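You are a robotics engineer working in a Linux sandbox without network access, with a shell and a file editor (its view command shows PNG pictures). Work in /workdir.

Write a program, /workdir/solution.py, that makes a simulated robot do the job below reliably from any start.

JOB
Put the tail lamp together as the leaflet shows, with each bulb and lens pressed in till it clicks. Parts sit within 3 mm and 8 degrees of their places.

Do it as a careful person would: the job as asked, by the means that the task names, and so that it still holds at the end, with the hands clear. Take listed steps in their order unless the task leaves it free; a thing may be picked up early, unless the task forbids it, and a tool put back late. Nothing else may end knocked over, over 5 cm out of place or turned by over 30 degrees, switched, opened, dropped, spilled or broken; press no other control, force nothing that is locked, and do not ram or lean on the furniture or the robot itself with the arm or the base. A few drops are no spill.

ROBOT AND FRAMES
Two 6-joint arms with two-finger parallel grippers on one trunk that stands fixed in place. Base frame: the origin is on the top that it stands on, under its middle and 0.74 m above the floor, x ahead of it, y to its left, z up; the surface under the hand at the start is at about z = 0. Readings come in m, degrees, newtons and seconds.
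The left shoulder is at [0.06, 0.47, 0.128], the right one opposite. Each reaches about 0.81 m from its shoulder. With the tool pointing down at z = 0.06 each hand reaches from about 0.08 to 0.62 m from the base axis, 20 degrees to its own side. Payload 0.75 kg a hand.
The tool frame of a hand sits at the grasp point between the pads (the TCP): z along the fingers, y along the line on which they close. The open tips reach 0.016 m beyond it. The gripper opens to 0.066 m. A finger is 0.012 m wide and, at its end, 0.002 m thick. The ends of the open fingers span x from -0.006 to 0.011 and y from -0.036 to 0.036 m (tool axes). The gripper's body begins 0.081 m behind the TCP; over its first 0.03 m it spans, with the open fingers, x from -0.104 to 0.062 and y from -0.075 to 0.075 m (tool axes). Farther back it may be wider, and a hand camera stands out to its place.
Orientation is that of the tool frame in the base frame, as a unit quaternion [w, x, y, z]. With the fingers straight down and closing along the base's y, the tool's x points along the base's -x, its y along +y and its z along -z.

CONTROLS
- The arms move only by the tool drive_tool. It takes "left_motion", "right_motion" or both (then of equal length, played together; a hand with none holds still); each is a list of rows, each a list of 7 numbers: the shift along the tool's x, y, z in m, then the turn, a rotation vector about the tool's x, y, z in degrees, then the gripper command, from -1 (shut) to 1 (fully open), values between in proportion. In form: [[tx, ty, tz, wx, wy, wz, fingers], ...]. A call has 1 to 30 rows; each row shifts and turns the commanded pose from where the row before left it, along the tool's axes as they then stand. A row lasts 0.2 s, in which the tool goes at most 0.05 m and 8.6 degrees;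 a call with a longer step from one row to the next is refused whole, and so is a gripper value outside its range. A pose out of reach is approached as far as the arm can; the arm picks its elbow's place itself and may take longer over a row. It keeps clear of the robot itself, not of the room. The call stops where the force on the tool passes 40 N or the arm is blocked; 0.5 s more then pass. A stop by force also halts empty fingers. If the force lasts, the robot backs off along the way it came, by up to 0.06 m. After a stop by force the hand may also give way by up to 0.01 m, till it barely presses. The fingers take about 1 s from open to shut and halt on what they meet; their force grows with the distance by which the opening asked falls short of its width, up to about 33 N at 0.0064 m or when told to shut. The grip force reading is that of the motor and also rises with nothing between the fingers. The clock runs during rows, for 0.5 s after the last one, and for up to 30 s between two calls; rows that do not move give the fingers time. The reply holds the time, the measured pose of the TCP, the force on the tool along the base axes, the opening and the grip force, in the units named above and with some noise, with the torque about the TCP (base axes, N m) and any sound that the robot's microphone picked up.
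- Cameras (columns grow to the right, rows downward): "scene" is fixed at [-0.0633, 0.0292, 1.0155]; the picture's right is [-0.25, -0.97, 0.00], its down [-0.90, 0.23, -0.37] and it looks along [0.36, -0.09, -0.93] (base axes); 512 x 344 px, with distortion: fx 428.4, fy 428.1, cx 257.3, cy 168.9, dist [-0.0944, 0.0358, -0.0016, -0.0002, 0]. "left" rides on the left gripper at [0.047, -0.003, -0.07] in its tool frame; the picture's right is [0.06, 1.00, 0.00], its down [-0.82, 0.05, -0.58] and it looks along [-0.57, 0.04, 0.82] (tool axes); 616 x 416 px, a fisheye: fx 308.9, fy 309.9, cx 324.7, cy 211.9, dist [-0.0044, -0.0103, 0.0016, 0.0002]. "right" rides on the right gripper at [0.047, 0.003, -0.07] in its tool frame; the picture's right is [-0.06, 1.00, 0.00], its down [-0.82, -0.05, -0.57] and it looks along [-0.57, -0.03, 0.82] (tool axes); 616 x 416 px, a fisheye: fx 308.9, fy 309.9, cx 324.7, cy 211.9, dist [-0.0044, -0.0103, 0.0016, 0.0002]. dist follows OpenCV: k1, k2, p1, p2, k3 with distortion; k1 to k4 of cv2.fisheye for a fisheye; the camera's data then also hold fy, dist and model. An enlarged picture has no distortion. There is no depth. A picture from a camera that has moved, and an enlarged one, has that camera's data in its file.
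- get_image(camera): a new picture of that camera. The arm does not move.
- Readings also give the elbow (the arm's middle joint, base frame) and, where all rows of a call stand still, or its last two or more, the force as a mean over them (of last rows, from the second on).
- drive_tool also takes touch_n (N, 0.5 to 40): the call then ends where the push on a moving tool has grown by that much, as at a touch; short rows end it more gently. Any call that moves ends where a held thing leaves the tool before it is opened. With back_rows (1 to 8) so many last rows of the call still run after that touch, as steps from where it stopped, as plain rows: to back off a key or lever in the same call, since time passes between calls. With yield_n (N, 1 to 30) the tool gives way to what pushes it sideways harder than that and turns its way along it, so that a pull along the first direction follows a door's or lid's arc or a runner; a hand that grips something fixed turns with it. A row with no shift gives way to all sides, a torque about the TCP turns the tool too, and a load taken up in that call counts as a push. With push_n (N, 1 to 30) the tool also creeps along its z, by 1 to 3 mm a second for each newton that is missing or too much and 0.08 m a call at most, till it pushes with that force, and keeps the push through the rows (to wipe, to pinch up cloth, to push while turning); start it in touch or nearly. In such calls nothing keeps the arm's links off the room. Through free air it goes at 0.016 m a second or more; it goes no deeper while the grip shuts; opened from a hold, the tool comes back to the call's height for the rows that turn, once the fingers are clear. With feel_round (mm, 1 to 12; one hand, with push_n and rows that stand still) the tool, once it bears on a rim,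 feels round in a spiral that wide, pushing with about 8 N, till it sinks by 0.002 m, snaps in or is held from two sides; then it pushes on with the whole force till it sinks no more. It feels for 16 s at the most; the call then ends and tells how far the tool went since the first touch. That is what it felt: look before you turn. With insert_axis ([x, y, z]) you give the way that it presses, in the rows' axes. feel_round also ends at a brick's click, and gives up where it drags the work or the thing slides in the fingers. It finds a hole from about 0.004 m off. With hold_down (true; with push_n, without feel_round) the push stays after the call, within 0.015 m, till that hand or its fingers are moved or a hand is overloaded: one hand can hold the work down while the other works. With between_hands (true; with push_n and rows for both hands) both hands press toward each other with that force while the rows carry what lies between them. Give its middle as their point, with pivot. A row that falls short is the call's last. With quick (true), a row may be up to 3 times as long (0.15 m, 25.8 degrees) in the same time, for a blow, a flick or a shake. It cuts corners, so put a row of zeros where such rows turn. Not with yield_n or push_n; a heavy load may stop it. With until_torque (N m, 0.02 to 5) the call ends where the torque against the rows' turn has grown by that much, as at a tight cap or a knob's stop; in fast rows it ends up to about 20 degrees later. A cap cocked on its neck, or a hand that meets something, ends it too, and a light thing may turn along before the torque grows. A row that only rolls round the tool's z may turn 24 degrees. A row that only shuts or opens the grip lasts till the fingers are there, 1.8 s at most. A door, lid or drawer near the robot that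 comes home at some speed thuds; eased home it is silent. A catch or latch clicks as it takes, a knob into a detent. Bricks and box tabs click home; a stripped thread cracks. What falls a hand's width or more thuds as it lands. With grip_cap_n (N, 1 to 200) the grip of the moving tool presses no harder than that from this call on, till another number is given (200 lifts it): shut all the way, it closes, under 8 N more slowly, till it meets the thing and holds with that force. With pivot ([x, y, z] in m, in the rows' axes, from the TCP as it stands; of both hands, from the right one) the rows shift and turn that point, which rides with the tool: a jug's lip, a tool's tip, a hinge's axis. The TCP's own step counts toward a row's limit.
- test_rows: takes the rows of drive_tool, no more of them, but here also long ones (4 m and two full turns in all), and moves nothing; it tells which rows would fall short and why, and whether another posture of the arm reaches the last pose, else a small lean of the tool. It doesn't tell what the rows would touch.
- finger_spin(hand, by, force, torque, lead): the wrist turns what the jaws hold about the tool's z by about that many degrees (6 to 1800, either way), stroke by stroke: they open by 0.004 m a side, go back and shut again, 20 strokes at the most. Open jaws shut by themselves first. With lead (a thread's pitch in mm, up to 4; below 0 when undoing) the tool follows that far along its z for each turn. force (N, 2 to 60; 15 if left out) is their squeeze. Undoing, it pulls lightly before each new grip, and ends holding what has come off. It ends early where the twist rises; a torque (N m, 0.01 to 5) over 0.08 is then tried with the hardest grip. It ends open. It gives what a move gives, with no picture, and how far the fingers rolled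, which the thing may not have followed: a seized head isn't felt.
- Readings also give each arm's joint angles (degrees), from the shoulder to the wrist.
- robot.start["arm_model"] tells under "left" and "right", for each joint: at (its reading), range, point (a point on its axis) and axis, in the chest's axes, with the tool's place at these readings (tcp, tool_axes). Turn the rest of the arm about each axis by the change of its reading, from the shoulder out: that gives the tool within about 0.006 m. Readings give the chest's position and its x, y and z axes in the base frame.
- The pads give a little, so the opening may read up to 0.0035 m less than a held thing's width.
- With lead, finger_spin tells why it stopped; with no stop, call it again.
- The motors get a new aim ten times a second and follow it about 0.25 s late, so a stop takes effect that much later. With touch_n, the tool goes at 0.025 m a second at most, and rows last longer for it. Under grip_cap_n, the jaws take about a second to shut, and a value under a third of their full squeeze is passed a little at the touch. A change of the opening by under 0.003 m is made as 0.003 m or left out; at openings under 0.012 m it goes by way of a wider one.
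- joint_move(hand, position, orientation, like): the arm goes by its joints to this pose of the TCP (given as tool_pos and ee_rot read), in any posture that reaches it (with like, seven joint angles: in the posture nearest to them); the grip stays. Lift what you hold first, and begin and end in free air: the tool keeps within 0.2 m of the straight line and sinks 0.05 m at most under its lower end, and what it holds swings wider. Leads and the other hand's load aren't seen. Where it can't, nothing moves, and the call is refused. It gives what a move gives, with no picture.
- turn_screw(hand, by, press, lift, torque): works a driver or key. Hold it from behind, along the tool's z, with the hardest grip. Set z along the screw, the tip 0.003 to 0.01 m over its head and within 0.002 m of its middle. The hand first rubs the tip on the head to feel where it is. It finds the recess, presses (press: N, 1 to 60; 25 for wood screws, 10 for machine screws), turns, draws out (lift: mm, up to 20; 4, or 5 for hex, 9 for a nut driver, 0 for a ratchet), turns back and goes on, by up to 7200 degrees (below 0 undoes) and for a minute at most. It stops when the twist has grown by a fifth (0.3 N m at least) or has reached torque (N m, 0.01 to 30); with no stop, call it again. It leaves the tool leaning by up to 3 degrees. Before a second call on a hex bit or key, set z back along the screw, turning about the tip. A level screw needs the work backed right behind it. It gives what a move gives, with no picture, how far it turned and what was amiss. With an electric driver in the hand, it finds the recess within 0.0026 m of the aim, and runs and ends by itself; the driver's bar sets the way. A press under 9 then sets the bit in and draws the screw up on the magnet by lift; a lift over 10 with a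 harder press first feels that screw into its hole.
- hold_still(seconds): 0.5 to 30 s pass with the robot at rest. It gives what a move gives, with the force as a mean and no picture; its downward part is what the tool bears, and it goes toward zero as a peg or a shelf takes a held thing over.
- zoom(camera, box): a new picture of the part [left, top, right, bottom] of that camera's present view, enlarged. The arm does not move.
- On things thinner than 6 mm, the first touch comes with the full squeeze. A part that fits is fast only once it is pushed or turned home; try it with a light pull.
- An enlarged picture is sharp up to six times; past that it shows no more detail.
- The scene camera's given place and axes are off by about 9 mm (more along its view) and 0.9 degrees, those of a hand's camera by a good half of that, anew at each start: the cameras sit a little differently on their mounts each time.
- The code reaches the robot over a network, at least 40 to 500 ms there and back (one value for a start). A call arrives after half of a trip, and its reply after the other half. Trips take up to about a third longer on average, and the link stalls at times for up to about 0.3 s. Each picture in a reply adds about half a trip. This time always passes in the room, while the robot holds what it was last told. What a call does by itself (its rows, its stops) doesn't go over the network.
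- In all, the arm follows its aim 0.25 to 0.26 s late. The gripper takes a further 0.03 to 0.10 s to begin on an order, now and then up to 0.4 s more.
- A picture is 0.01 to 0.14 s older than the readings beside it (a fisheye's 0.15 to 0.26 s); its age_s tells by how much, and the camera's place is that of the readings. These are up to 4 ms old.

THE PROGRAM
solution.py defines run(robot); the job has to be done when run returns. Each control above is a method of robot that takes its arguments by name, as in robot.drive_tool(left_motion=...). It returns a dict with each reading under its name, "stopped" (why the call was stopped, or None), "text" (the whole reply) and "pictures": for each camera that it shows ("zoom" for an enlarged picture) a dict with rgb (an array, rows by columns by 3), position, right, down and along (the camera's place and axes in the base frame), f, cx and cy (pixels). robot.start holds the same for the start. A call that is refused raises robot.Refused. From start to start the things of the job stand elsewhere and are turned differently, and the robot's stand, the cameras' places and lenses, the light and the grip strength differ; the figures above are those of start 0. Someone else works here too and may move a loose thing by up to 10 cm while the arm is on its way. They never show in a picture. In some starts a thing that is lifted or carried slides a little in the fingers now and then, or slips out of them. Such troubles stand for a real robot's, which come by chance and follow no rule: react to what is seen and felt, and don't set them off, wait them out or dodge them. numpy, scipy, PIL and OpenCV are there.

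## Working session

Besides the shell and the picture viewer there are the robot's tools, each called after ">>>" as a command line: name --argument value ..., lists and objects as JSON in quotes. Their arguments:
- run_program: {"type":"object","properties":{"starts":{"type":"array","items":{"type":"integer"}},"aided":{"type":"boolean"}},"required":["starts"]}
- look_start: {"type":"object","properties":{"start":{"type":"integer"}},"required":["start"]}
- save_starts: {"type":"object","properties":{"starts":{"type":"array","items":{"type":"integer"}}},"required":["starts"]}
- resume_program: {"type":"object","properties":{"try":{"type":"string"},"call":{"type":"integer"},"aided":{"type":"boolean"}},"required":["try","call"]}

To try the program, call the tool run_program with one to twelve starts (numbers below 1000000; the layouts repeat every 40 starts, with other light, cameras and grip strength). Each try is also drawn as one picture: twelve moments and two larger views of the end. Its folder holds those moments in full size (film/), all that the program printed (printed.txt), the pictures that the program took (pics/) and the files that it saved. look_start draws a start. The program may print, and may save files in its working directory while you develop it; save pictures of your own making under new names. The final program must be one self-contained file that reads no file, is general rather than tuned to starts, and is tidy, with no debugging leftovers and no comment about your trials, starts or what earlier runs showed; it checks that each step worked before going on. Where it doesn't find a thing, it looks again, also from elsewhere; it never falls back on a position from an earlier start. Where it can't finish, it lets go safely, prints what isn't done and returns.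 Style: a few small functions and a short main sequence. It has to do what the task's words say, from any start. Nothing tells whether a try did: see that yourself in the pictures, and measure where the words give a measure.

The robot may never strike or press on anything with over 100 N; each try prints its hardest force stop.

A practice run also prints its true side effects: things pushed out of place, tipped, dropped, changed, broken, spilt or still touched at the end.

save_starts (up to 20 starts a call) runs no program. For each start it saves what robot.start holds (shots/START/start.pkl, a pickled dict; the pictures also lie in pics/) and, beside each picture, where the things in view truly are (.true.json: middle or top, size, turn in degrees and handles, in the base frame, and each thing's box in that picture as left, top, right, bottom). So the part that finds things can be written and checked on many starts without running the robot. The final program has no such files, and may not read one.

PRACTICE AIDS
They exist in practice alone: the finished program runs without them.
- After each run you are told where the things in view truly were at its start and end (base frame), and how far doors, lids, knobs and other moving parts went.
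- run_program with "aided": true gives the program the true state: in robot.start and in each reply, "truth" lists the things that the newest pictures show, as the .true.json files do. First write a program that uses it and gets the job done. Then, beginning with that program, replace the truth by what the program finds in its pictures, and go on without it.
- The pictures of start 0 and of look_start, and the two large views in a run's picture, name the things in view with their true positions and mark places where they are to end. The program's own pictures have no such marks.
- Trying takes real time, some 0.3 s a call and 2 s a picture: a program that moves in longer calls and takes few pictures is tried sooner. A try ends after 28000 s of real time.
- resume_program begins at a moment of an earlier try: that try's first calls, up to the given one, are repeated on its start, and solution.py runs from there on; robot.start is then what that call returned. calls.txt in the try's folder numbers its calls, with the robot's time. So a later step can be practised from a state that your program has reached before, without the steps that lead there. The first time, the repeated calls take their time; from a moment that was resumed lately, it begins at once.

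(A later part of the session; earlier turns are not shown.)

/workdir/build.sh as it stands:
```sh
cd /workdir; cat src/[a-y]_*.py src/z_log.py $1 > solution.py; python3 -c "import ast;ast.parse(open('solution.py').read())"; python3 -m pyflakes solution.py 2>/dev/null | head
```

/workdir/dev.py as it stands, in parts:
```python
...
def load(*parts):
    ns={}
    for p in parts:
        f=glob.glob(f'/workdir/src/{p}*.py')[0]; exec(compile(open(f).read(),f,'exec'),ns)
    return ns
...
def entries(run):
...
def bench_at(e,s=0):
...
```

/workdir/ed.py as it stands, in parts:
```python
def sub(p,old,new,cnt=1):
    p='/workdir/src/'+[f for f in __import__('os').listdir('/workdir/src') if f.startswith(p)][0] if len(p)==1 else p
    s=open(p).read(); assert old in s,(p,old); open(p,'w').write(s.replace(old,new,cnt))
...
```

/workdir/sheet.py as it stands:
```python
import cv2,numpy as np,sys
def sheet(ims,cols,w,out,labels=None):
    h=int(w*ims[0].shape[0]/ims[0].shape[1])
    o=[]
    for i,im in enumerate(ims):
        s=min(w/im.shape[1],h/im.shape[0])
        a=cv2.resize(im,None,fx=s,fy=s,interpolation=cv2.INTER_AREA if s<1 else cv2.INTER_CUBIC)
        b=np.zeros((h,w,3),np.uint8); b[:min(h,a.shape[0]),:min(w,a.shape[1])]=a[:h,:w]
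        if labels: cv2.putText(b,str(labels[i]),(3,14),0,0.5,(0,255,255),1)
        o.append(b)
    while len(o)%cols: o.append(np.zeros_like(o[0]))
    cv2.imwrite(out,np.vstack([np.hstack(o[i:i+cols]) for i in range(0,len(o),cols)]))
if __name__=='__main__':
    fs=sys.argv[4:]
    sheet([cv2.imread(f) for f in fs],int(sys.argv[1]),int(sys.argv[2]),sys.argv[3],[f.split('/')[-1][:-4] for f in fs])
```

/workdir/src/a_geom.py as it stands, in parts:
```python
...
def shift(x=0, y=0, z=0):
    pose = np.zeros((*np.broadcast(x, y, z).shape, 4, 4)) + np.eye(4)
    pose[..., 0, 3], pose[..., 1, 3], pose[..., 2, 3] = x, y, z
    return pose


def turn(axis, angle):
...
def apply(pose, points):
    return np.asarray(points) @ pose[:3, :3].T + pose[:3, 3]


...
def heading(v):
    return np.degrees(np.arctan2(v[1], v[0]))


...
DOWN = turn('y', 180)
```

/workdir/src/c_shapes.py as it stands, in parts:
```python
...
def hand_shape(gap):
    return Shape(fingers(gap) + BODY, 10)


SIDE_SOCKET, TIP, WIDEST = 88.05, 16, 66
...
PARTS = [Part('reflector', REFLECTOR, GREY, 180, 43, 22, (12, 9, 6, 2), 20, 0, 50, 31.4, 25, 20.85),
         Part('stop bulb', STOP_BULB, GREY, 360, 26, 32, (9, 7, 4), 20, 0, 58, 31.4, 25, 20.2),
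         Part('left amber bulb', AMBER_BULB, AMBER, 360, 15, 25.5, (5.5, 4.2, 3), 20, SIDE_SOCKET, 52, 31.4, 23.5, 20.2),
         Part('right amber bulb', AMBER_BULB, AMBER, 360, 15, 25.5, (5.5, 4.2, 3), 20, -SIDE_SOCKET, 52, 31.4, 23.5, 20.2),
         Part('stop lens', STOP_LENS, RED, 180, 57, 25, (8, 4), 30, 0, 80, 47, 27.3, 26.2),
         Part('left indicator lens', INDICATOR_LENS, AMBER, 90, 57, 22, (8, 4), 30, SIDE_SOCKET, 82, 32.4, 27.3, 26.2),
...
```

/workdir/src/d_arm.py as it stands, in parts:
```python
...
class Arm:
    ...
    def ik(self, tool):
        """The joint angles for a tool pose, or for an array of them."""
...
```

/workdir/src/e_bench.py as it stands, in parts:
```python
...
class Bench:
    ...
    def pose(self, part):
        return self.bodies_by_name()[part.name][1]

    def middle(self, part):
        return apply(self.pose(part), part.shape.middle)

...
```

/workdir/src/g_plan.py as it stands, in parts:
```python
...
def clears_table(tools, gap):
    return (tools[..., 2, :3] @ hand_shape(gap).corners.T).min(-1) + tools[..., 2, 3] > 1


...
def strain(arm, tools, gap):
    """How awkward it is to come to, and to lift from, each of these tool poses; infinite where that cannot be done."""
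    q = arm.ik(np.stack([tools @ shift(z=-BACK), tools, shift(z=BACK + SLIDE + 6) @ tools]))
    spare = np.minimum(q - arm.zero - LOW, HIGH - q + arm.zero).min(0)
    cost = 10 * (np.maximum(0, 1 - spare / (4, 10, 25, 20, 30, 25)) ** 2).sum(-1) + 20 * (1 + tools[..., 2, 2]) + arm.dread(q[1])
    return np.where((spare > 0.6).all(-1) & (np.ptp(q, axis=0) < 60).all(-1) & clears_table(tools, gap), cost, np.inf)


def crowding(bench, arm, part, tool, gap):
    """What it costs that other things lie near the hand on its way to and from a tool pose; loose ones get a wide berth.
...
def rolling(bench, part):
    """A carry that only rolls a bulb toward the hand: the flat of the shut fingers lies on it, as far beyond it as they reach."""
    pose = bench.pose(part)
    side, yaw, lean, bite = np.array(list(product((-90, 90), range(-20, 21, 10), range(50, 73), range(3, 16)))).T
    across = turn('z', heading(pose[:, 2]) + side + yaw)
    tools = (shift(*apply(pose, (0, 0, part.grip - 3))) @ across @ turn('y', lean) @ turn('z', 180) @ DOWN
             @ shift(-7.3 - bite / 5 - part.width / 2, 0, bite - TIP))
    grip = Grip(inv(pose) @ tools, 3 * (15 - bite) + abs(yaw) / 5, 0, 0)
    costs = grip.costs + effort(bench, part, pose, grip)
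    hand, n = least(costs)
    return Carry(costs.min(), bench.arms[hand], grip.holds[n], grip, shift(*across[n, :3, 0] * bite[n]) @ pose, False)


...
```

```bash
cd /workdir; cat > t103.py <<'E'
from mlib import *
e=[e for e in entries('033_start27') if e['tag'][0]=='examined' and 'stop bulb' in e['line']][-1]
b=bench_at(e,27); part=PARTS[1]; pose=e['pose']; a=b.arms[0]
print(pose.round(2), b.middle(part), 'zero',a.zero)
for n,(s,p) in b.things.items(): print(n,apply(p,s.middle).round(),round(heading(p[:,0])))
side, yaw, lean, bite = np.array(list(product((-90, 90), range(-40, 41, 5), range(50, 80), range(0, 16)))).T
across = turn('z', heading(pose[:, 2]) + side + yaw)
tools = (shift(*apply(pose, (0, 0, part.grip - 3))) @ across @ turn('y', lean) @ turn('z', 180) @ DOWN
             @ shift(-7.3 - bite / 5 - part.width / 2, 0, bite - TIP))
q=a.ik(tools)-a.zero
ok=clears_table(tools,0)
st=strain(a,tools,0)
print(np.isfinite(st).sum(), ok.sum())
idx=np.flatnonzero(ok&(q[:,0]<76.2)&(q[:,0]>60))
print(len(idx))
for i in idx[np.argsort(-bite[idx]+q[idx,0]/100)][:25]:
    T=tools[i]
    print(side[i],yaw[i],lean[i],bite[i],'az',round(heading(T[:,2])),q[i].round(1),'strain',st[i].round(1),'crowd',round(crowding(b,a,part,T,0),1),'low',apply(T,hand_shape(0).corners)[:,2].min().round(1))
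E
python3 t103.py; python3 - <<'E'
import pickle
s=pickle.load(open('/workdir/shots/27/start.pkl','rb'))
for j in s['arm_model']['left']['joints'] if 'joints' in s['arm_model']['left'] else s['arm_model']['left']: print(j)
E
```

```text
[[  0.96  -0.02   0.27 -58.24]
 [  0.27   0.    -0.96 172.8 ]
 [  0.02   1.     0.01  11.74]
 [  0.     0.     0.     1.  ]] [-52.16 150.98  12.9 ] zero [-0.54 -0.22 -0.16  2.94 -2.02 -0.63]
housing [172.  25.  17.] -1
leaflet [444.  23. 132.] -1
rack [ 84. 270.  10.] 0
stop lens [ 246. -244.   23.] 88
reflector [172.  25.  34.] 179
left indicator lens [278.  34.  20.] 93
right indicator lens [ 263. -117.   19.] 76
stop bulb [-52. 151.  13.] 15
left amber bulb [225. 300.   8.] -88
right amber bulb [102.  51.   7.] 152
18 10438
56
90 0 69 4 az -165 [  75.7   22.1  135.4   79.1   72.5 -155.1] strain inf crowd inf low 1.1
90 -5 69 4 az -170 [  75.8   23.6  131.8   74.1   74.8 -153.3] strain inf crowd 156.2 low 1.1
90 5 69 4 az -160 [  75.9   20.7  138.9   84.7   70.4 -157.1] strain inf crowd inf low 1.1
90 0 68 4 az -165 [  76.    21.4  135.5   78.8   71.5 -154.2] strain inf crowd 161.5 low 2.9
90 -5 68 4 az -170 [  76.1   22.9  131.9   73.7   73.9 -152.5] strain inf crowd 132.4 low 2.9
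90 -10 69 4 az -175 [  76.2   25.1  128.2   69.5   77.3 -151.7] strain inf crowd 4.9 low 1.1
90 0 69 3 az -165 [  75.5   22.1  135.4   78.9   72.6 -155. ] strain 21.0 crowd inf low 1.3
90 -5 69 3 az -170 [  75.6   23.6  131.8   73.9   74.9 -153.3] strain inf crowd 163.6 low 1.3
90 5 69 3 az -160 [  75.7   20.7  139.    84.5   70.5 -157.1] strain inf crowd inf low 1.3
90 0 68 3 az -165 [  75.8   21.4  135.5   78.6   71.6 -154.2] strain inf crowd 169.5 low 3.1
90 -5 68 3 az -170 [  75.9   22.9  131.9   73.5   74.  -152.5] strain inf crowd 139.8 low 3.1
90 -10 69 3 az -175 [  76.    25.1  128.2   69.3   77.4 -151.7] strain inf crowd 4.7 low 1.3
90 5 68 3 az -160 [  76.    19.9  139.    84.1   69.4 -156.2] strain inf crowd inf low 3.1
90 0 69 2 az -165 [  75.3   22.1  135.4   78.7   72.7 -155. ] strain 20.1 crowd inf low 1.4
90 -5 69 2 az -170 [  75.4   23.6  131.8   73.7   75.  -153.2] strain 20.2 crowd 171.1 low 1.4
90 5 69 2 az -160 [  75.5   20.6  139.    84.3   70.5 -157.1] strain 21.5 crowd inf low 1.4
90 0 68 2 az -165 [  75.6   21.4  135.5   78.4   71.7 -154.2] strain inf crowd 177.5 low 3.3
90 -5 68 2 az -170 [  75.8   22.9  131.9   73.4   74.1 -152.5] strain inf crowd 143.0 low 3.3
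90 -10 69 2 az -175 [  75.8   25.1  128.2   69.2   77.5 -151.7] strain inf crowd 4.6 low 1.4
90 5 68 2 az -160 [  75.8   19.9  139.    83.9   69.5 -156.1] strain inf crowd inf low 3.3
90 10 69 2 az -155 [  76.    19.3  142.4   90.3   68.7 -159.3] strain inf crowd inf low 1.4
90 0 67 2 az -165 [  76.    20.7  135.5   78.    70.8 -153.3] strain inf crowd 4.9 low 5.1
90 -5 67 2 az -170 [  76.1   22.2  132.    73.    73.2 -151.7] strain inf crowd 117.0 low 5.1
90 -10 68 2 az -175 [  76.1   24.5  128.3   68.8   76.7 -151. ] strain inf crowd 2.7 low 3.3
90 0 69 1 az -165 [  75.1   22.   135.4   78.5   72.7 -155. ] strain 19.4 crowd inf low 1.6
at
range
point
axis
slides
tcp
tool_axes
```

```bash
cd /workdir; ls shots/27 shots/27/pics 2>/dev/null; ls runs | grep -E 'start(27|67)$'
```

```text
shots/27:
pics
start.pkl

shots/27/pics:
000_left.json
000_left.png
000_left.true.json
000_right.json
000_right.png
000_right.true.json
000_scene.json
000_scene.png
000_scene.true.json
013_start27
033_start27
041_start67
```

```bash
cd /workdir; python3 - <<'E'
import pickle,numpy as np
s=pickle.load(open('/workdir/shots/27/start.pkl','rb'))
for k,v in s['arm_model']['left'].items(): print(k,v)
E
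ls runs/041_start67; cat exp_reach.py | head -40
```

```text
at [51.41, 15.16, 0.0, 64.52, 0.03, 101.61, 51.06]
range [[-175.0, 175.0], [-104.0, 70.0], [0.0, 0.0], [2.0, 178.0], [-175.0, 175.0], [-105.0, 126.0], [-175.0, 175.0]]
point [[0.06, 0.47, -0.048], [0.06, 0.47, 0.0], [0.06, 0.47, 0.0], [0.1448, 0.3638, 0.274], [0.2675, 0.21, 0.3099], [0.3289, 0.1331, 0.3278], [0.3274, 0.1349, 0.2231]]
axis [[0.0, 0.0, -1.0], [0.7816, 0.6238, 0.0], [0.0, 0.0, 0.0], [0.7816, 0.6238, 0.0], [-0.6137, 0.7689, -0.1793], [0.7816, 0.6237, -0.0005], [0.0143, -0.0171, 0.9998]]
slides [False, False, False, False, False, False, False]
tcp [0.3261, 0.1365, 0.1281]
tool_axes [[-0.9999, 0.0052, 0.0136], [0.0055, 0.9998, 0.0171], [-0.0135, 0.0171, -0.9998]]
pics


def run(robot):
    bench=Bench(robot); arm=bench.arms[0]; arm.anchor()
    for x,y,z in ((150,150,60),(120,150,60),(75,27,60),(60,200,60),(20,200,60),(-59,154,60),(-150,250,60),(-200,470,60)):
        seen=set()
        for yaw in (0,180):
            step=untwist(inv(arm.fk(arm.aim))@shift(x,y,z)@turn('z',yaw+1)@DOWN)
            r=robot.test_rows(left_motion=[[*(step[:3]/1000).tolist(),*step[3:].tolist(),1]])
            t=r['text'].replace('left hand would fall short','short').replace('the last pose','it')[:230]
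            print(x,y,yaw,round(arm.ik(shift(x,y,z)@DOWN)[0]),t)
```

View /workdir/shots/27/pics/000_scene.png

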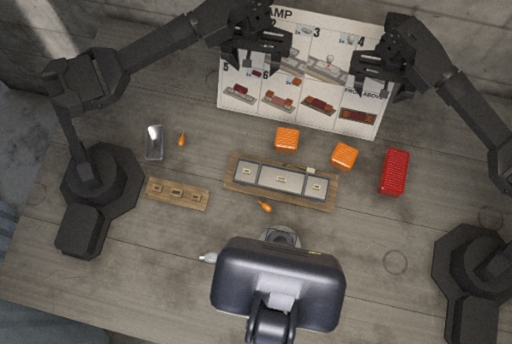

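```bash
cd /workdir; ls runs | tail -30 | tr '\n' ' '; for d in runs/03[489]_* ; do echo == $d; head -c 2500 $d/printed.txt; done 2>/dev/null | head -70
```

```text
036_start29 036_start7 036_start8 037_start1022 037_start1023 037_start1024 037_start1025 037_start1028 037_start1030 037_start1031 037_start1032 037_start1033 037_start1036 037_start1037 037_start1039 038_start1030 039_start1030 040_start2003 040_start2010 040_start2014 040_start2015 040_start2016 040_start2021 040_start2026 040_start2029 040_start2030 040_start2031 040_start2034 040_start2035 041_start67 == runs/034_start10
== runs/034_start14
== runs/034_start21
== runs/034_start26
Not done: stop bulb, left amber bulb, right amber bulb, stop lens, left indicator lens, right indicator lens (could not put the stop bulb in).
== runs/034_start32
== runs/034_start33
== runs/034_start34
== runs/034_start35
Not done: left amber bulb, right amber bulb, stop lens, left indicator lens, right indicator lens (could not put the left amber bulb in).
== runs/034_start36
== runs/034_start37
== runs/034_start38
== runs/034_start39
== runs/038_start1030
CRASH KeyError('left')
== runs/039_start1030
```

```bash
cd /workdir; grep -l "short" runs/*/printed.txt | tail; grep -c . runs/*start27/printed.txt; for f in $(grep -l "short" runs/*/printed.txt | tail -3); do echo == $f; head -c 2500 $f; done; cat runs/033_start27/calls.txt | head -3
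```

```text
runs/010_start0/printed.txt
runs/010_start3/printed.txt
runs/011_start0/printed.txt
runs/011_start3/printed.txt
runs/013_start27/printed.txt
runs/026_start3/printed.txt
runs/013_start27/printed.txt:16
runs/033_start27/printed.txt:1
== runs/011_start3/printed.txt
left hand would fall short: row 16, 17, 18, 19, 20, 21, 22, 23, 24, 25, 26, 27, 28, 29, 30 (row 16: the arm would meet the robot's body; short by 0.016 m and 5.0 degrees; no clear posture reaches the last pose from here) ['stopped', 'text', 'left hand would fall short', 'pictures']
right hand would fall short: row 24, 25, 26, 27, 28, 29, 30 (row 24: the arm would meet the robot's body; short by 0.005 m and 1.0 degrees; no clear posture reaches the last pose from here; it does with the tool turned by [-1.0, 28.0, 11.0] degrees about the base axes) ['stopped', 'text', 'right hand would fall short', 'pictures']
== runs/013_start27/printed.txt
150 150 0 74 every row is in reach
150 150 180 74 every row is in reach
120 150 0 79 short: row 1 (row 1: the arm would meet the robot's body; short by 0.023 m and 0.0 degrees; no clear posture reaches it from here; it does with the tool turned by [-11.0, 10.0, 0.0] degrees about the base axes)
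120 150 180 79 short: row 1 (row 1: the arm would meet the robot's body; short by 0.022 m and 14.0 degrees; no clear posture reaches it from here; it does with the tool turned by [-11.0, 10.0, 0.0] degrees about the base axes)
75 27 0 88 short: row 1 (row 1: the arm would meet the robot's body; short by 0.11 m and 0.0 degrees; no clear posture reaches it from here; it does with the tool turned by [-1.0, 30.0, 0.0] degrees about the base axes)
75 27 180 88 short: row 1 (row 1: the arm would meet the robot's body; short by 0.11 m and 58.0 degrees; no clear posture reaches it from here; it does with the tool turned by [-1.0, 30.0, 0.0] degrees about the base axes)
60 200 0 90 short: row 1 (row 1: the arm would meet the robot's body; short by 0.087 m and 0.0 degrees; no clear posture reaches it from here; it does with the tool turned by [-22.0, 21.0, 0.0] degrees about the base axes)
60 200 180 90 short: row 1 (row 1: the arm would meet the robot's body; short by 0.086 m and 45.0 degrees; no clear posture reaches it from here; it does with the tool turned by [-22.0, 21.0, 0.0] degrees about the base axes)
20 200 0 98 short: row 1 (row 1: the arm would meet the robot's body; short by 0.133 m and 0.0 degrees; no clear posture reaches it from here)
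20 200 180 98 short: row 1 (row 1: the arm would meet the robot's body; short by 0.133 m and 64.0 degrees; no clear posture reaches it from here)
-59 154 0 111 short: row 1 (row 1: the arm would meet the robot's body; short by 0.222 m and 1.0 degrees; no clear posture reaches it from here)
-59 154 180 111 short: row 1 (row 1: the arm would meet the robot's body; short by 0.222 m and 91.0 degrees; no clear posture reaches it from here)
-150 250 0 134 short: row 1 (row 1: the arm would meet the robot's body; short by 0.309 m and 1.0 degrees; no clear posture reaches it from here)
-150 250 180 134 short: row 1 (row 1: the arm would meet the robot's body; short by 0.309 m and 104.0 degrees; no clear posture reaches it from here)
-200 470 0 -180 short: row 1 (row 1: the arm would meet the robot's body; short by 0.382 m and 1.0 degrees; no clear posture reaches it from here)
-200 470 180 -180 short: row 1 (row 1: the arm would meet th== runs/026_start3/printed.txt
left [77.5, 77.03, 77.03, 70, 76.91, 70.47]
right [77.38, 77.03, 76.91, 77.03, 77.38, 70.59]
every row is in reach | right hand would fall short: row 2 (row 2: the arm would meet the robot's body; short by 0.004 m and 1.0 degrees; no clear posture reaches the last pose from here; it does with the tool turned by [-4.0, 10.0, 10.0] degrees about the base axes)
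1 0.9 s joint_move
2 4.0 s drive_tool
3 4.2 s zoom
```

```bash
cd /workdir; python3 - <<'E'
from ed import *
sub('g_plan',"range(50, 73), range(3, 16)))).T","range(50, 73), range(-2, 13)))).T")
sub('g_plan',"3 * (15 - bite) + abs(yaw) / 5","3 * (12 - bite) + abs(yaw) / 5")
sub('g_plan',"shift(*across[n, :3, 0] * bite[n]) @ pose","shift(*across[n, :3, 0] * (bite[n] + 5)) @ pose")
E
cat ed.py; python3 t102.py
```

```text
def sub(p,old,new,cnt=1):
    p='/workdir/src/'+[f for f in __import__('os').listdir('/workdir/src') if f.startswith(p)][0] if len(p)==1 else p
    s=open(p).read(); assert old in s,(p,old); open(p,'w').write(s.replace(old,new,cnt))
def between(p,a,b,new):
    p='/workdir/src/'+[f for f in __import__('os').listdir('/workdir/src') if f.startswith(p)][0] if len(p)==1 else p
    s=open(p).read(); i=s.index(a); j=s.index(b,i) if b else len(s); open(p,'w').write(s[:i]+new+s[j:])
-8 found no way to take hold of the stop bulb
-4 found no way to take hold of the stop bulb
0 found no way to take hold of the stop bulb
4 60 0 lean 69 x [ 0.36  0.03 -0.93] q [  75.4   25.2  128.2   68.9   77.6 -151.8] way [4. 0. 0.] low 1.1 tip [-57. 145.  28.] touch -0.2 4
8 50 0 lean 68 x [ 0.37  0.04 -0.93] q [  75.6   24.6  128.4   68.4   76.8 -151.3] way [7. 1. 0.] low 2.3 tip [-57. 145.  27.] touch -0.2 5
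12 38 0 lean 68 x [ 0.37  0.04 -0.93] q [  75.6   24.7  128.5   68.4   76.8 -151.5] way [11.  1.  0.] low 1.6 tip [-57. 146.  27.] touch -0.2 5
16 31 0 lean 67 x [ 0.39  0.04 -0.92] q [  75.5   24.1  128.7   67.8   76.1 -151. ] way [13.  1.  0.] low 2.8 tip [-55. 147.  26.] touch -0.2 5
22 64 46 lean 55 x [ 0.56  0.11 -0.82] q [  75.    17.1  134.3   65.3   63.7 -146.5] way [317.  10.   6.] low 5.5 tip [-34. 155.  10.] touch -3.3 6
30 60 46 lean 55 x [ 0.55  0.15 -0.82] q [  73.9   18.3  132.9   62.9   65.4 -143.3] way [309.   8.   6.] low 3.7 tip [-29. 157.   8.] touch -3.9 7Traceback (most recent call last):
  File "<stdin>", line 2, in <module>
  File "/workdir/ed.py", line 3, in sub
    s=open(p).read(); assert old in s,(p,old); open(p,'w').write(s.replace(old,new,cnt))
      ~~~~^^^
FileNotFoundError: [Errno 2] No such file or directory: 'g_plan'
```

```bash
cd /workdir; python3 - <<'E'
from ed import *
sub('g',"range(50, 73), range(3, 16)))).T","range(50, 73), range(-2, 13)))).T")
sub('g',"3 * (15 - bite) + abs(yaw) / 5","3 * (12 - bite) + abs(yaw) / 5")
sub('g',"shift(*across[n, :3, 0] * bite[n]) @ pose","shift(*across[n, :3, 0] * (bite[n] + 5)) @ pose")
E
sh build.sh; python3 t102.py
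```

```text
-8 found no way to take hold of the stop bulb
-4 278 0 lean 69 x [ 0.35  0.1  -0.93] q [  75.5   21.9  135.5   78.9   72.6 -154.9] way [4. 1. 0.] low 1.9 tip [-60. 142.  29.] touch -0.1 4
0 62 0 lean 69 x [ 0.36  0.03 -0.93] q [  75.4   25.1  128.1   68.8   77.7 -151.7] way [5. 0. 0.] low 1.8 tip [-57. 144.  29.] touch -0.1 4
4 51 0 lean 69 x [ 0.36  0.03 -0.93] q [  75.4   25.2  128.2   68.9   77.6 -151.8] way [9. 1. 0.] low 1.1 tip [-57. 145.  28.] touch -0.2 4
8 41 0 lean 68 x [ 0.37  0.04 -0.93] q [  75.6   24.6  128.4   68.4   76.8 -151.3] way [12.  1.  0.] low 2.3 tip [-57. 145.  27.] touch -0.2 5
12 29 0 lean 68 x [ 0.37  0.04 -0.93] q [  75.6   24.7  128.5   68.4   76.8 -151.5] way [16.  2.  0.] low 1.6 tip [-57. 146.  27.] touch -0.2 5
16 24 0 lean 67 x [ 0.39  0.04 -0.92] q [  75.3   24.1  128.6   67.6   76.1 -151. ] way [17.  2.  0.] low 3.0 tip [-54. 147.  26.] touch -0.2 5
22 64 46 lean 55 x [ 0.56  0.11 -0.82] q [  75.    17.1  134.3   65.3   63.7 -146.5] way [317.  10.   6.] low 5.5 tip [-34. 155.  10.] touch -3.3 6
30 60 46 lean 55 x [ 0.55  0.15 -0.82] q [  73.9   18.3  132.9   62.9   65.4 -143.3] way [309.   8.   6.] low 3.7 tip [-29. 157.   8.] touch -3.9 7
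```

>>> run_program --starts '[27]' --aided true

```text
start 27: the program ran to its end; ended at 1119 s after 349 calls; force stops 0; side effects: none; picture: runs/042_start27/film.png
truly, at the start (base frame, m): lamp reflector middle [0.188, 0.366, 0.013], turned -164.0 degrees; stop bulb middle [-0.059, 0.154, 0.013], turned 116.0 degrees; amber bulb middle [0.095, 0.054, 0.008], turned -27.0 degrees; amber bulb middle [0.217, 0.304, 0.008], turned 2.0 degrees; stop lens middle [0.246, -0.238, 0.023], turned 178.0 degrees; indicator lens middle [0.271, 0.039, 0.02], turned -177.0 degrees; indicator lens middle [0.26, -0.11, 0.02], turned -14.0 degrees; leaflet middle [0.424, 0.03, 0.133], turned -90.0 degrees
truly, at the end (base frame, m): lamp reflector middle [0.165, 0.029, 0.033], turned -90.0 degrees; stop bulb middle [-0.059, 0.154, 0.013], turned 116.0 degrees; amber bulb middle [0.095, 0.054, 0.008], turned -27.0 degrees; amber bulb middle [0.217, 0.304, 0.008], turned 2.0 degrees; stop lens middle [0.246, -0.238, 0.023], turned 178.0 degrees; indicator lens middle [0.271, 0.039, 0.02], turned -177.0 degrees; indicator lens middle [0.26, -0.11, 0.02], turned -14.0 degrees
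Not done: reflector, stop bulb, left amber bulb, right amber bulb, stop lens, left indicator lens, right indicator lens (could not put the reflector in).
```

```bash
cd /workdir; cut -c1-210 runs/042_start27/log.txt | head -70
```

```text
3 4s mount left 0.98 [ 0.8 -0.6 -2.3 -0.1  0.4  0. ]
6 12s mount right 0.98 [-0.2  1.1 -1.  -0.2 -0.3 -0.1]
11 30s housing left 0.7329232 [12.  23.8 -4.9  3.2 -2.1 -0.8]
11 30s calibrated [ -0.   -0.1  -0.5   2.9  -1.7  -0.3  -0.    0.    0.    0.1   0.1   0.    0.    0.    0.    0.   -0.   -0.    0.    0.    0.   -0.    0.   -0.  169.4  24.5  -0.7] [0.  0.  0.  0.1 0.1 0. ]
14 40s housing left 0.86509484 [-1.7 -1.6  0.8  0.1 -0.   0.1]
14 40s calibrated [ -0.   -0.8   0.6   2.8  -2.5   0.5   0.2  -0.   -0.   -0.    0.3  -0.   -0.   -0.    0.   -0.    0.    0.   -0.    0.    0.   -0.   -0.    0.  168.7  26.4   0.2] [0.3 0.4 0.  0.2 0.3 0. ]
16 51s housing left 0.91331977 [-0.6 -1.7  0.7  0.1 -0.5  0.2]
16 51s calibrated [ -0.   -0.4   0.1   3.1  -2.1  -0.4   0.4  -0.1  -0.   -0.    0.2   0.    0.    0.   -0.   -0.   -0.    0.    0.    0.   -0.    0.   -0.   -0.  167.2  24.7  -0.6] [0.4 0.2 0.3 0.3 0.6 0.3]
19 66s housing left 0.820129 [-1.1  0.3  0.1 -0.2 -0.1 -0.1]
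19 66s calibrated [  0.   -0.3  -0.2   3.1  -1.9  -0.4   0.8   0.    0.    0.    0.1   0.    0.   -0.    0.    0.   -0.    0.    0.   -0.   -0.    0.   -0.    0.  167.   24.7  -0.7] [0.5 0.2 0.1 0.4 0.5 0.3]
21 75s housing left 0.8641195 [ 0.5 -0.6  0.2  0.2 -0.2 -0.1]
21 75s calibrated [  0.   -0.2  -0.3   3.1  -1.9  -0.5   1.1   0.1   0.1   0.1   0.1   0.    0.    0.   -0.    0.    0.   -0.    0.    0.   -0.   -0.   -0.   -0.  166.9  24.3  -0.9] [0.5 0.3 0.2 0.5 0.5 0.3]
25 90s housing right 0.71818185 [-2.3 12.9  1.3  1.  -0.1  0.5]
25 90s calibrated [ -0.4  -0.2  -0.3   3.1  -1.9  -0.6   1.1   0.1   0.1   0.1   0.1   0.   -0.8  -0.7   1.3  -0.2   0.6  -0.6  -0.   -0.    0.   -0.    0.   -0.  169.8  25.1  -0.5] [0.5 0.3 0.2 0.5 0.5 0.3]
28 100s housing right 0.8664508 [-2.4 -0.2 -1.   0.1 -0.1 -0. ]
28 100s calibrated [ -0.3  -0.2  -0.2   3.1  -1.9  -0.7   1.2   0.1   0.1   0.1   0.1   0.   -0.9  -0.7   1.2  -0.1   0.7  -0.4   0.1  -0.2  -0.    0.1   0.2  -0.  168.9  25.1  -0.8] [0.7 0.3 0.5 0.5 0.6 0.3]
30 112s housing right 0.85618716 [-0.6  1.   1.5  0.1  0.1 -0.1]
30 112s calibrated [ -0.5  -0.2  -0.2   3.1  -1.8  -0.7   1.2   0.1   0.2   0.1   0.1   0.   -1.1  -0.4   0.7  -0.1   0.9  -0.7   0.4  -0.2  -0.1  -0.    0.1  -0.  170.7  25.7  -0.6] [0.7 0.3 0.6 0.4 0.5 0.3]
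34 127s housing right 0.8249089 [-1.8 -0.1 -0.1  0.1  0.1  0.1]
34 127s calibrated [ -0.5  -0.2  -0.2   3.   -1.8  -0.8   1.2   0.2   0.2   0.1   0.1   0.   -1.1  -0.2   0.4  -0.1   1.1  -0.7   0.9  -0.2   0.1  -0.    0.1  -0.  170.9  25.9  -0.7] [0.9 0.3 0.6 0.4 0.5 0.3]
36 137s housing right 0.8528912 [ 0.7  0.6  0.3 -0.1 -0.1 -0.1]
36 137s calibrated [ -0.6  -0.2  -0.2   3.   -1.8  -0.9   1.3   0.2   0.2   0.    0.1   0.   -1.2  -0.1   0.3  -0.1   1.1  -0.7   1.1  -0.2   0.1  -0.    0.1  -0.  171.4  26.2  -0.7] [0.9 0.3 0.5 0.4 0.5 0.3]
40 152s fixture leaflet 0.35439965 [3.  4.4 0.  0.  0.  0. ] [441.7  23.9]
43 157s fixture rack 0.8158351 [-1.8 -6.4 -0.6 -0.   0.   0.5] [ 82.6 271. ]
51 163s scanned
54 199s spot stop lens 1 [(0.97, 4)]
55 199s examined stop lens 0.95 0.1 [ 245.8 -243.1   22.8] [-0.  0.  1.] TRUE [ 246. -238.   23.] 178.0 0 [0.0, 0.046]
57 202s spot left indicator lens 1 [(0.95, 3)]
58 202s examined left indicator lens 0.96 0.1 [ 262.8 -115.6   19.2] [ 0. -0.  1.] TRUE [ 260. -110.   20.] -14.0 0 [0.0, 0.039]
62 212s spot right indicator lens 1 [(0.97, 0)]
63 212s examined right indicator lens 0.96 0.1 [277.8  34.5  20.2] [-0. -0.  1.] TRUE [271.  39.  20.] -177.0 0 [0.0, 0.039]
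65 217s spot right amber bulb 1 [(0.82, 1)]
68 224s examined right amber bulb 0.93 0 [100.8  51.1   7.9] [ 0.4  0.9 -0. ] TRUE [95. 54.  8.] -27.0 90 [-0.003, 0.018]
70 234s spot stop bulb 1 [(0.76, 8)]
73 241s examined stop bulb 0.8 0 [-52.8 151.   12.6] [0. 1. 0.] TRUE [-59. 154.  13.] 116.0 90 [0.0, 0.026]
75 249s spot left amber bulb 1 [(0.9, 5), (0.31, 127)]
78 253s examined left amber bulb 0.94 0 [224.6 299.9   8.9] [-0.  1. -0.] TRUE [217. 304.   8.] 2.0 90 [0.0, 0.015]
80 260s spot reflector 1 [(0.89, 7), (0.62, 158)]
81 260s examined reflector 0.97 0 [195.6 362.5  14. ] [ 0. -0.  1.] TRUE [188. 366.  13.] -164.0 0 [0.0, 0.026]
81 260s surveyed
83 263s spot reflector 1 [(0.85, 2), (0.71, 168)]
84 263s examined reflector 0.97 0 [195.7 362.1  14. ] [0. 0. 1.] TRUE [188. 366.  13.] -164.0 0 [0.0, 0.026]
84 263s plan reflector left True 8.39 43 20 20 [171.4  26.2  25. ]
87 270s pregrasp reflector 0.96 0.96 [ 0.3  0.4  0.  -0.  -0.  -0. ]
93 285s gripped reflector 42.2 18.5 [-0.1  1.  -0.9 -0.1  0.3  0.1]
99 300s trued 0.9 [ 0.3  0.1 -0.   0.1 -0.2  0. ]
99 300s trued 0.92 [-1.1  0.3 -0.4  0.1 -0.  -0. ]
99 300s knocked 0.89 0.9
99 300s measured reflector 0.89 [-0.3 -0.3  0.1 -0.   0.  -0. ] [ -1.7   0.2  66.2   0.8   0.1 179.9] TRUE [163.  31.  79.] -90.0 1 [0.066, 0.092]
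102 316s trued 0.96 [-0.2  0.2 -0.2  0.   0.  -0.1]
102 316s trued 0.92 [ 0.2 -0.1 -0.1  0.  -0.1 -0. ]
102 316s knocked 0.9 0.9
102 316s measured reflector 0.9 [-0.  -0.1  0.1 -0.   0.  -0. ] [ -0.    0.5  49.7   0.   -0.3 179.9] TRUE [165.  30.  62.] -90.0 0 [0.049, 0.076]
107 329s trued 0.96 [ 0.3 -0.6  0.1 -0.1  0.1  0.1]
107 329s trued 0.91 [ 0.2  0.1  0.1  0.1 -0.  -0.1]
107 329s knocked 0.91 0.91
107 329s measured reflector 0.91 [-0.  -0.   0.1 -0.   0.  -0. ] [ -0.6   0.4  35.4   0.1  -0.1 179.9] TRUE [164.  31.  48.] -90.0 0 [0.035, 0.061]
108 336s lowered [0.0, -3.7, -0.4] [ 0.1  0.6 -2.9]
110 336s trued 0.95 [ 0.3  0.2  0.2  0.  -0.  -0.1]
110 336s trued 0.91 [-0.1  0.   0.1  0.   0.1  0. ]
110 336s knocked 0.91 0.91
110 336s measured reflector 0.91 [ 0.  0. -0. -0.  0. -0.] [ -0.2   0.4  21.9   0.   -0.1 179.8] TRUE [165.  31.  35.] -90.0 0 [0.021, 0.048]
113 350s TROUBLE reflector found no free way
117 360s spot reflector 1 [(0.58, 22), (0.55, 146)]
118 360s examined reflector 0.68 0 [171.9  28.2  13.4] [-0. -0.  1.] TRUE [165.  30.  33.] -90.0 0 [0.02, 0.046]
120 363s spot reflector 10 [(0.8, 1), (0.71, 7), (0.7, 12), (0.66, 25), (0.66, 5)]
123 376s examined reflector 0.85 0 [171.5  27.   33.3] [0. 0. 1.] TRUE [165.  30.  33.] -90.0 0 [0.02, 0.046]
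123 376s TROUBLE reflector found no free way
126 394s spot reflector 1 [(0.59, 21), (0.54, 115)]
127 394s examined reflector 0.61 0 [171.2  30.3  13. ] [0. 0. 1.] TRUE [165.  30.  33.] -90.0 0 [0.02, 0.046]
```

View /workdir/runs/042_start27/film.png

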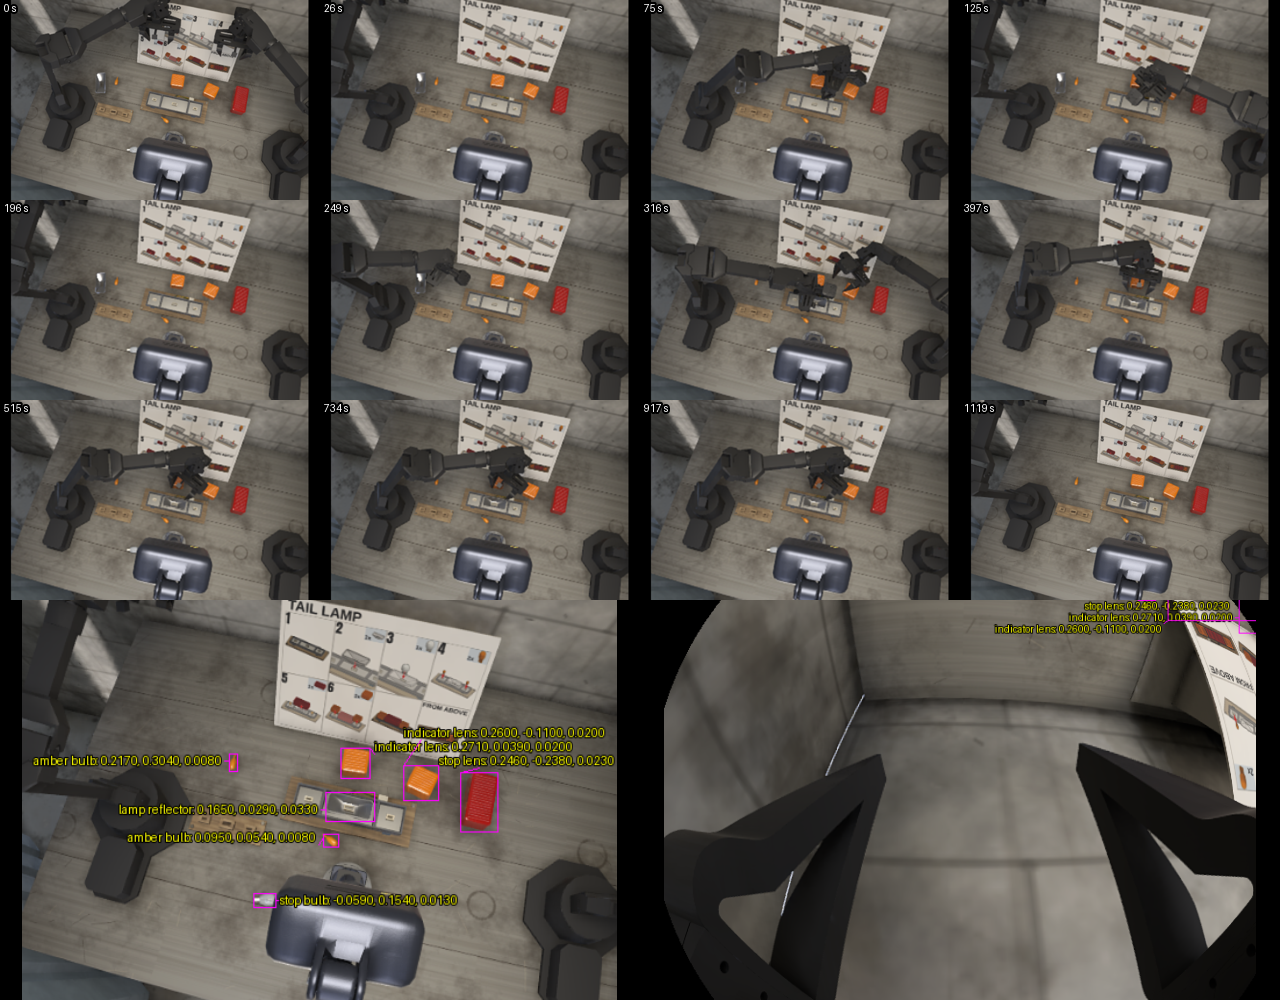

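```bash
cd /workdir; cat mlib.py; grep -n "def bench_at" -A25 dev.py; grep -c TROUBLE runs/042_start27/log.txt; grep TROUBLE runs/042_start27/log.txt | cut -c1-100
```

```text
import os; os.environ['PARTS']='a b c d e f g h'; os.environ['OMP_NUM_THREADS']=os.environ['OPENBLAS_NUM_THREADS']='1'
from dev import *
cv2.setNumThreads(1)
NS['log']=lambda *a,**k:None
def cases(run):
    L=entries('/workdir/runs/'+run); T={e['views'][0][0]:e for e in L if e['tag'][0]=='trued'}; plan=None
    for e in L:
        if e['tag'][0]=='plan': plan=e
        if e['tag'][0]=='measured':
            e['raw']=[T[c] for c,_ in e['views']]; e['plan']=plan; e['run']=run; e['part']=[p for p in PARTS if p.name==e['tag'][1]][0]; yield e
def error(e,pose):
    part=e['part']; H=e['things']['housing']; c=apply(inv(H)@pose,part.shape.middle)
    th=np.r_[np.round((H[:2,3]-(15,30))/50)*50+(15,30),0]
    T=[t for t in e['true'] if part.name.replace('left ','').replace('right ','') in t['name']]
    if not T: return None
    t=min(T,key=lambda t:norm(np.array(t['centre'])*1000-th-c))
    if norm(np.array(t['centre'])*1000-th-c)>15: return None
    yaw=(heading((inv(H)@pose)[:,1])-t['yaw']+90)%180-90
    return np.r_[c-(np.array(t['centre'])*1000-th),yaw,angle(pose[:3,2],(0,0,1))-t['tilt']]
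def raw_views(e):
    b=bench_at(e,3); h=b.arms[e['plan']['tag'][2]=='right']; V=[]
    for r,a in zip(e['raw'],(h,b.other(h))):
        S=pickle.load(open(f"runs/{e['run']}/start.pkl",'rb')) if os.path.exists(f"runs/{e['run']}/start.pkl") else b.link.start
        M=inv(frame(Rotation.from_quat([*np.roll(S[a.name+'_ee_rot'],-1)]).as_matrix(),np.array(S[a.name+'_tool_pos'])*1000))@given_pose(S['pictures'][a.name])
        a.read=a.ik(given_pose(pic(r['files'][0]))@inv(M))
    for r,a in zip(e['raw'],(h,b.other(h))):
        v=views_of(r)[0]; v.pose=a.tool@a.mount; o=b.other(a); v.arms=[(Shape(fingers(a.gap),99),a.tool),*o.bodies(o.q)]; V.append(v)
    return b,V
82:def bench_at(e,s=0):
83-    class R: pass
84-    r=R(); r.start=pickle.load(open(f'/workdir/shots/{s}/start.pkl','rb')); b=Bench(r); NS['log']=lambda *a,**k:None
85-    SH={'wall':WALL,'housing':HOUSING,'rack':RACK,'leaflet':LEAFLET,**{p.name:p.shape for p in PARTS}}
86-    b.things={n:(SH[n],T) for n,T in e['things'].items()}
87-    for k,(a,(q,gap)) in enumerate(zip(b.arms,e['arms'])):
88-        if 'zeros' in e: a.zero=e['zeros'][k]; a.mount=e['mounts'][k]
89-        a.read=q-a.zero; a.gap=gap; a.adrift=False
90-    return b
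12
113 350s TROUBLE reflector found no free way
123 376s TROUBLE reflector found no free way
157 493s TROUBLE reflector found no free way
168 521s TROUBLE reflector found no free way
178 561s TROUBLE reflector found no free way
215 689s TROUBLE reflector found no free way
226 718s TROUBLE reflector found no free way
234 751s TROUBLE reflector found no free way
284 905s TROUBLE reflector found no free way
296 935s TROUBLE reflector found no free way
304 968s TROUBLE reflector found no free way
347 1108s TROUBLE reflector found no free way
```

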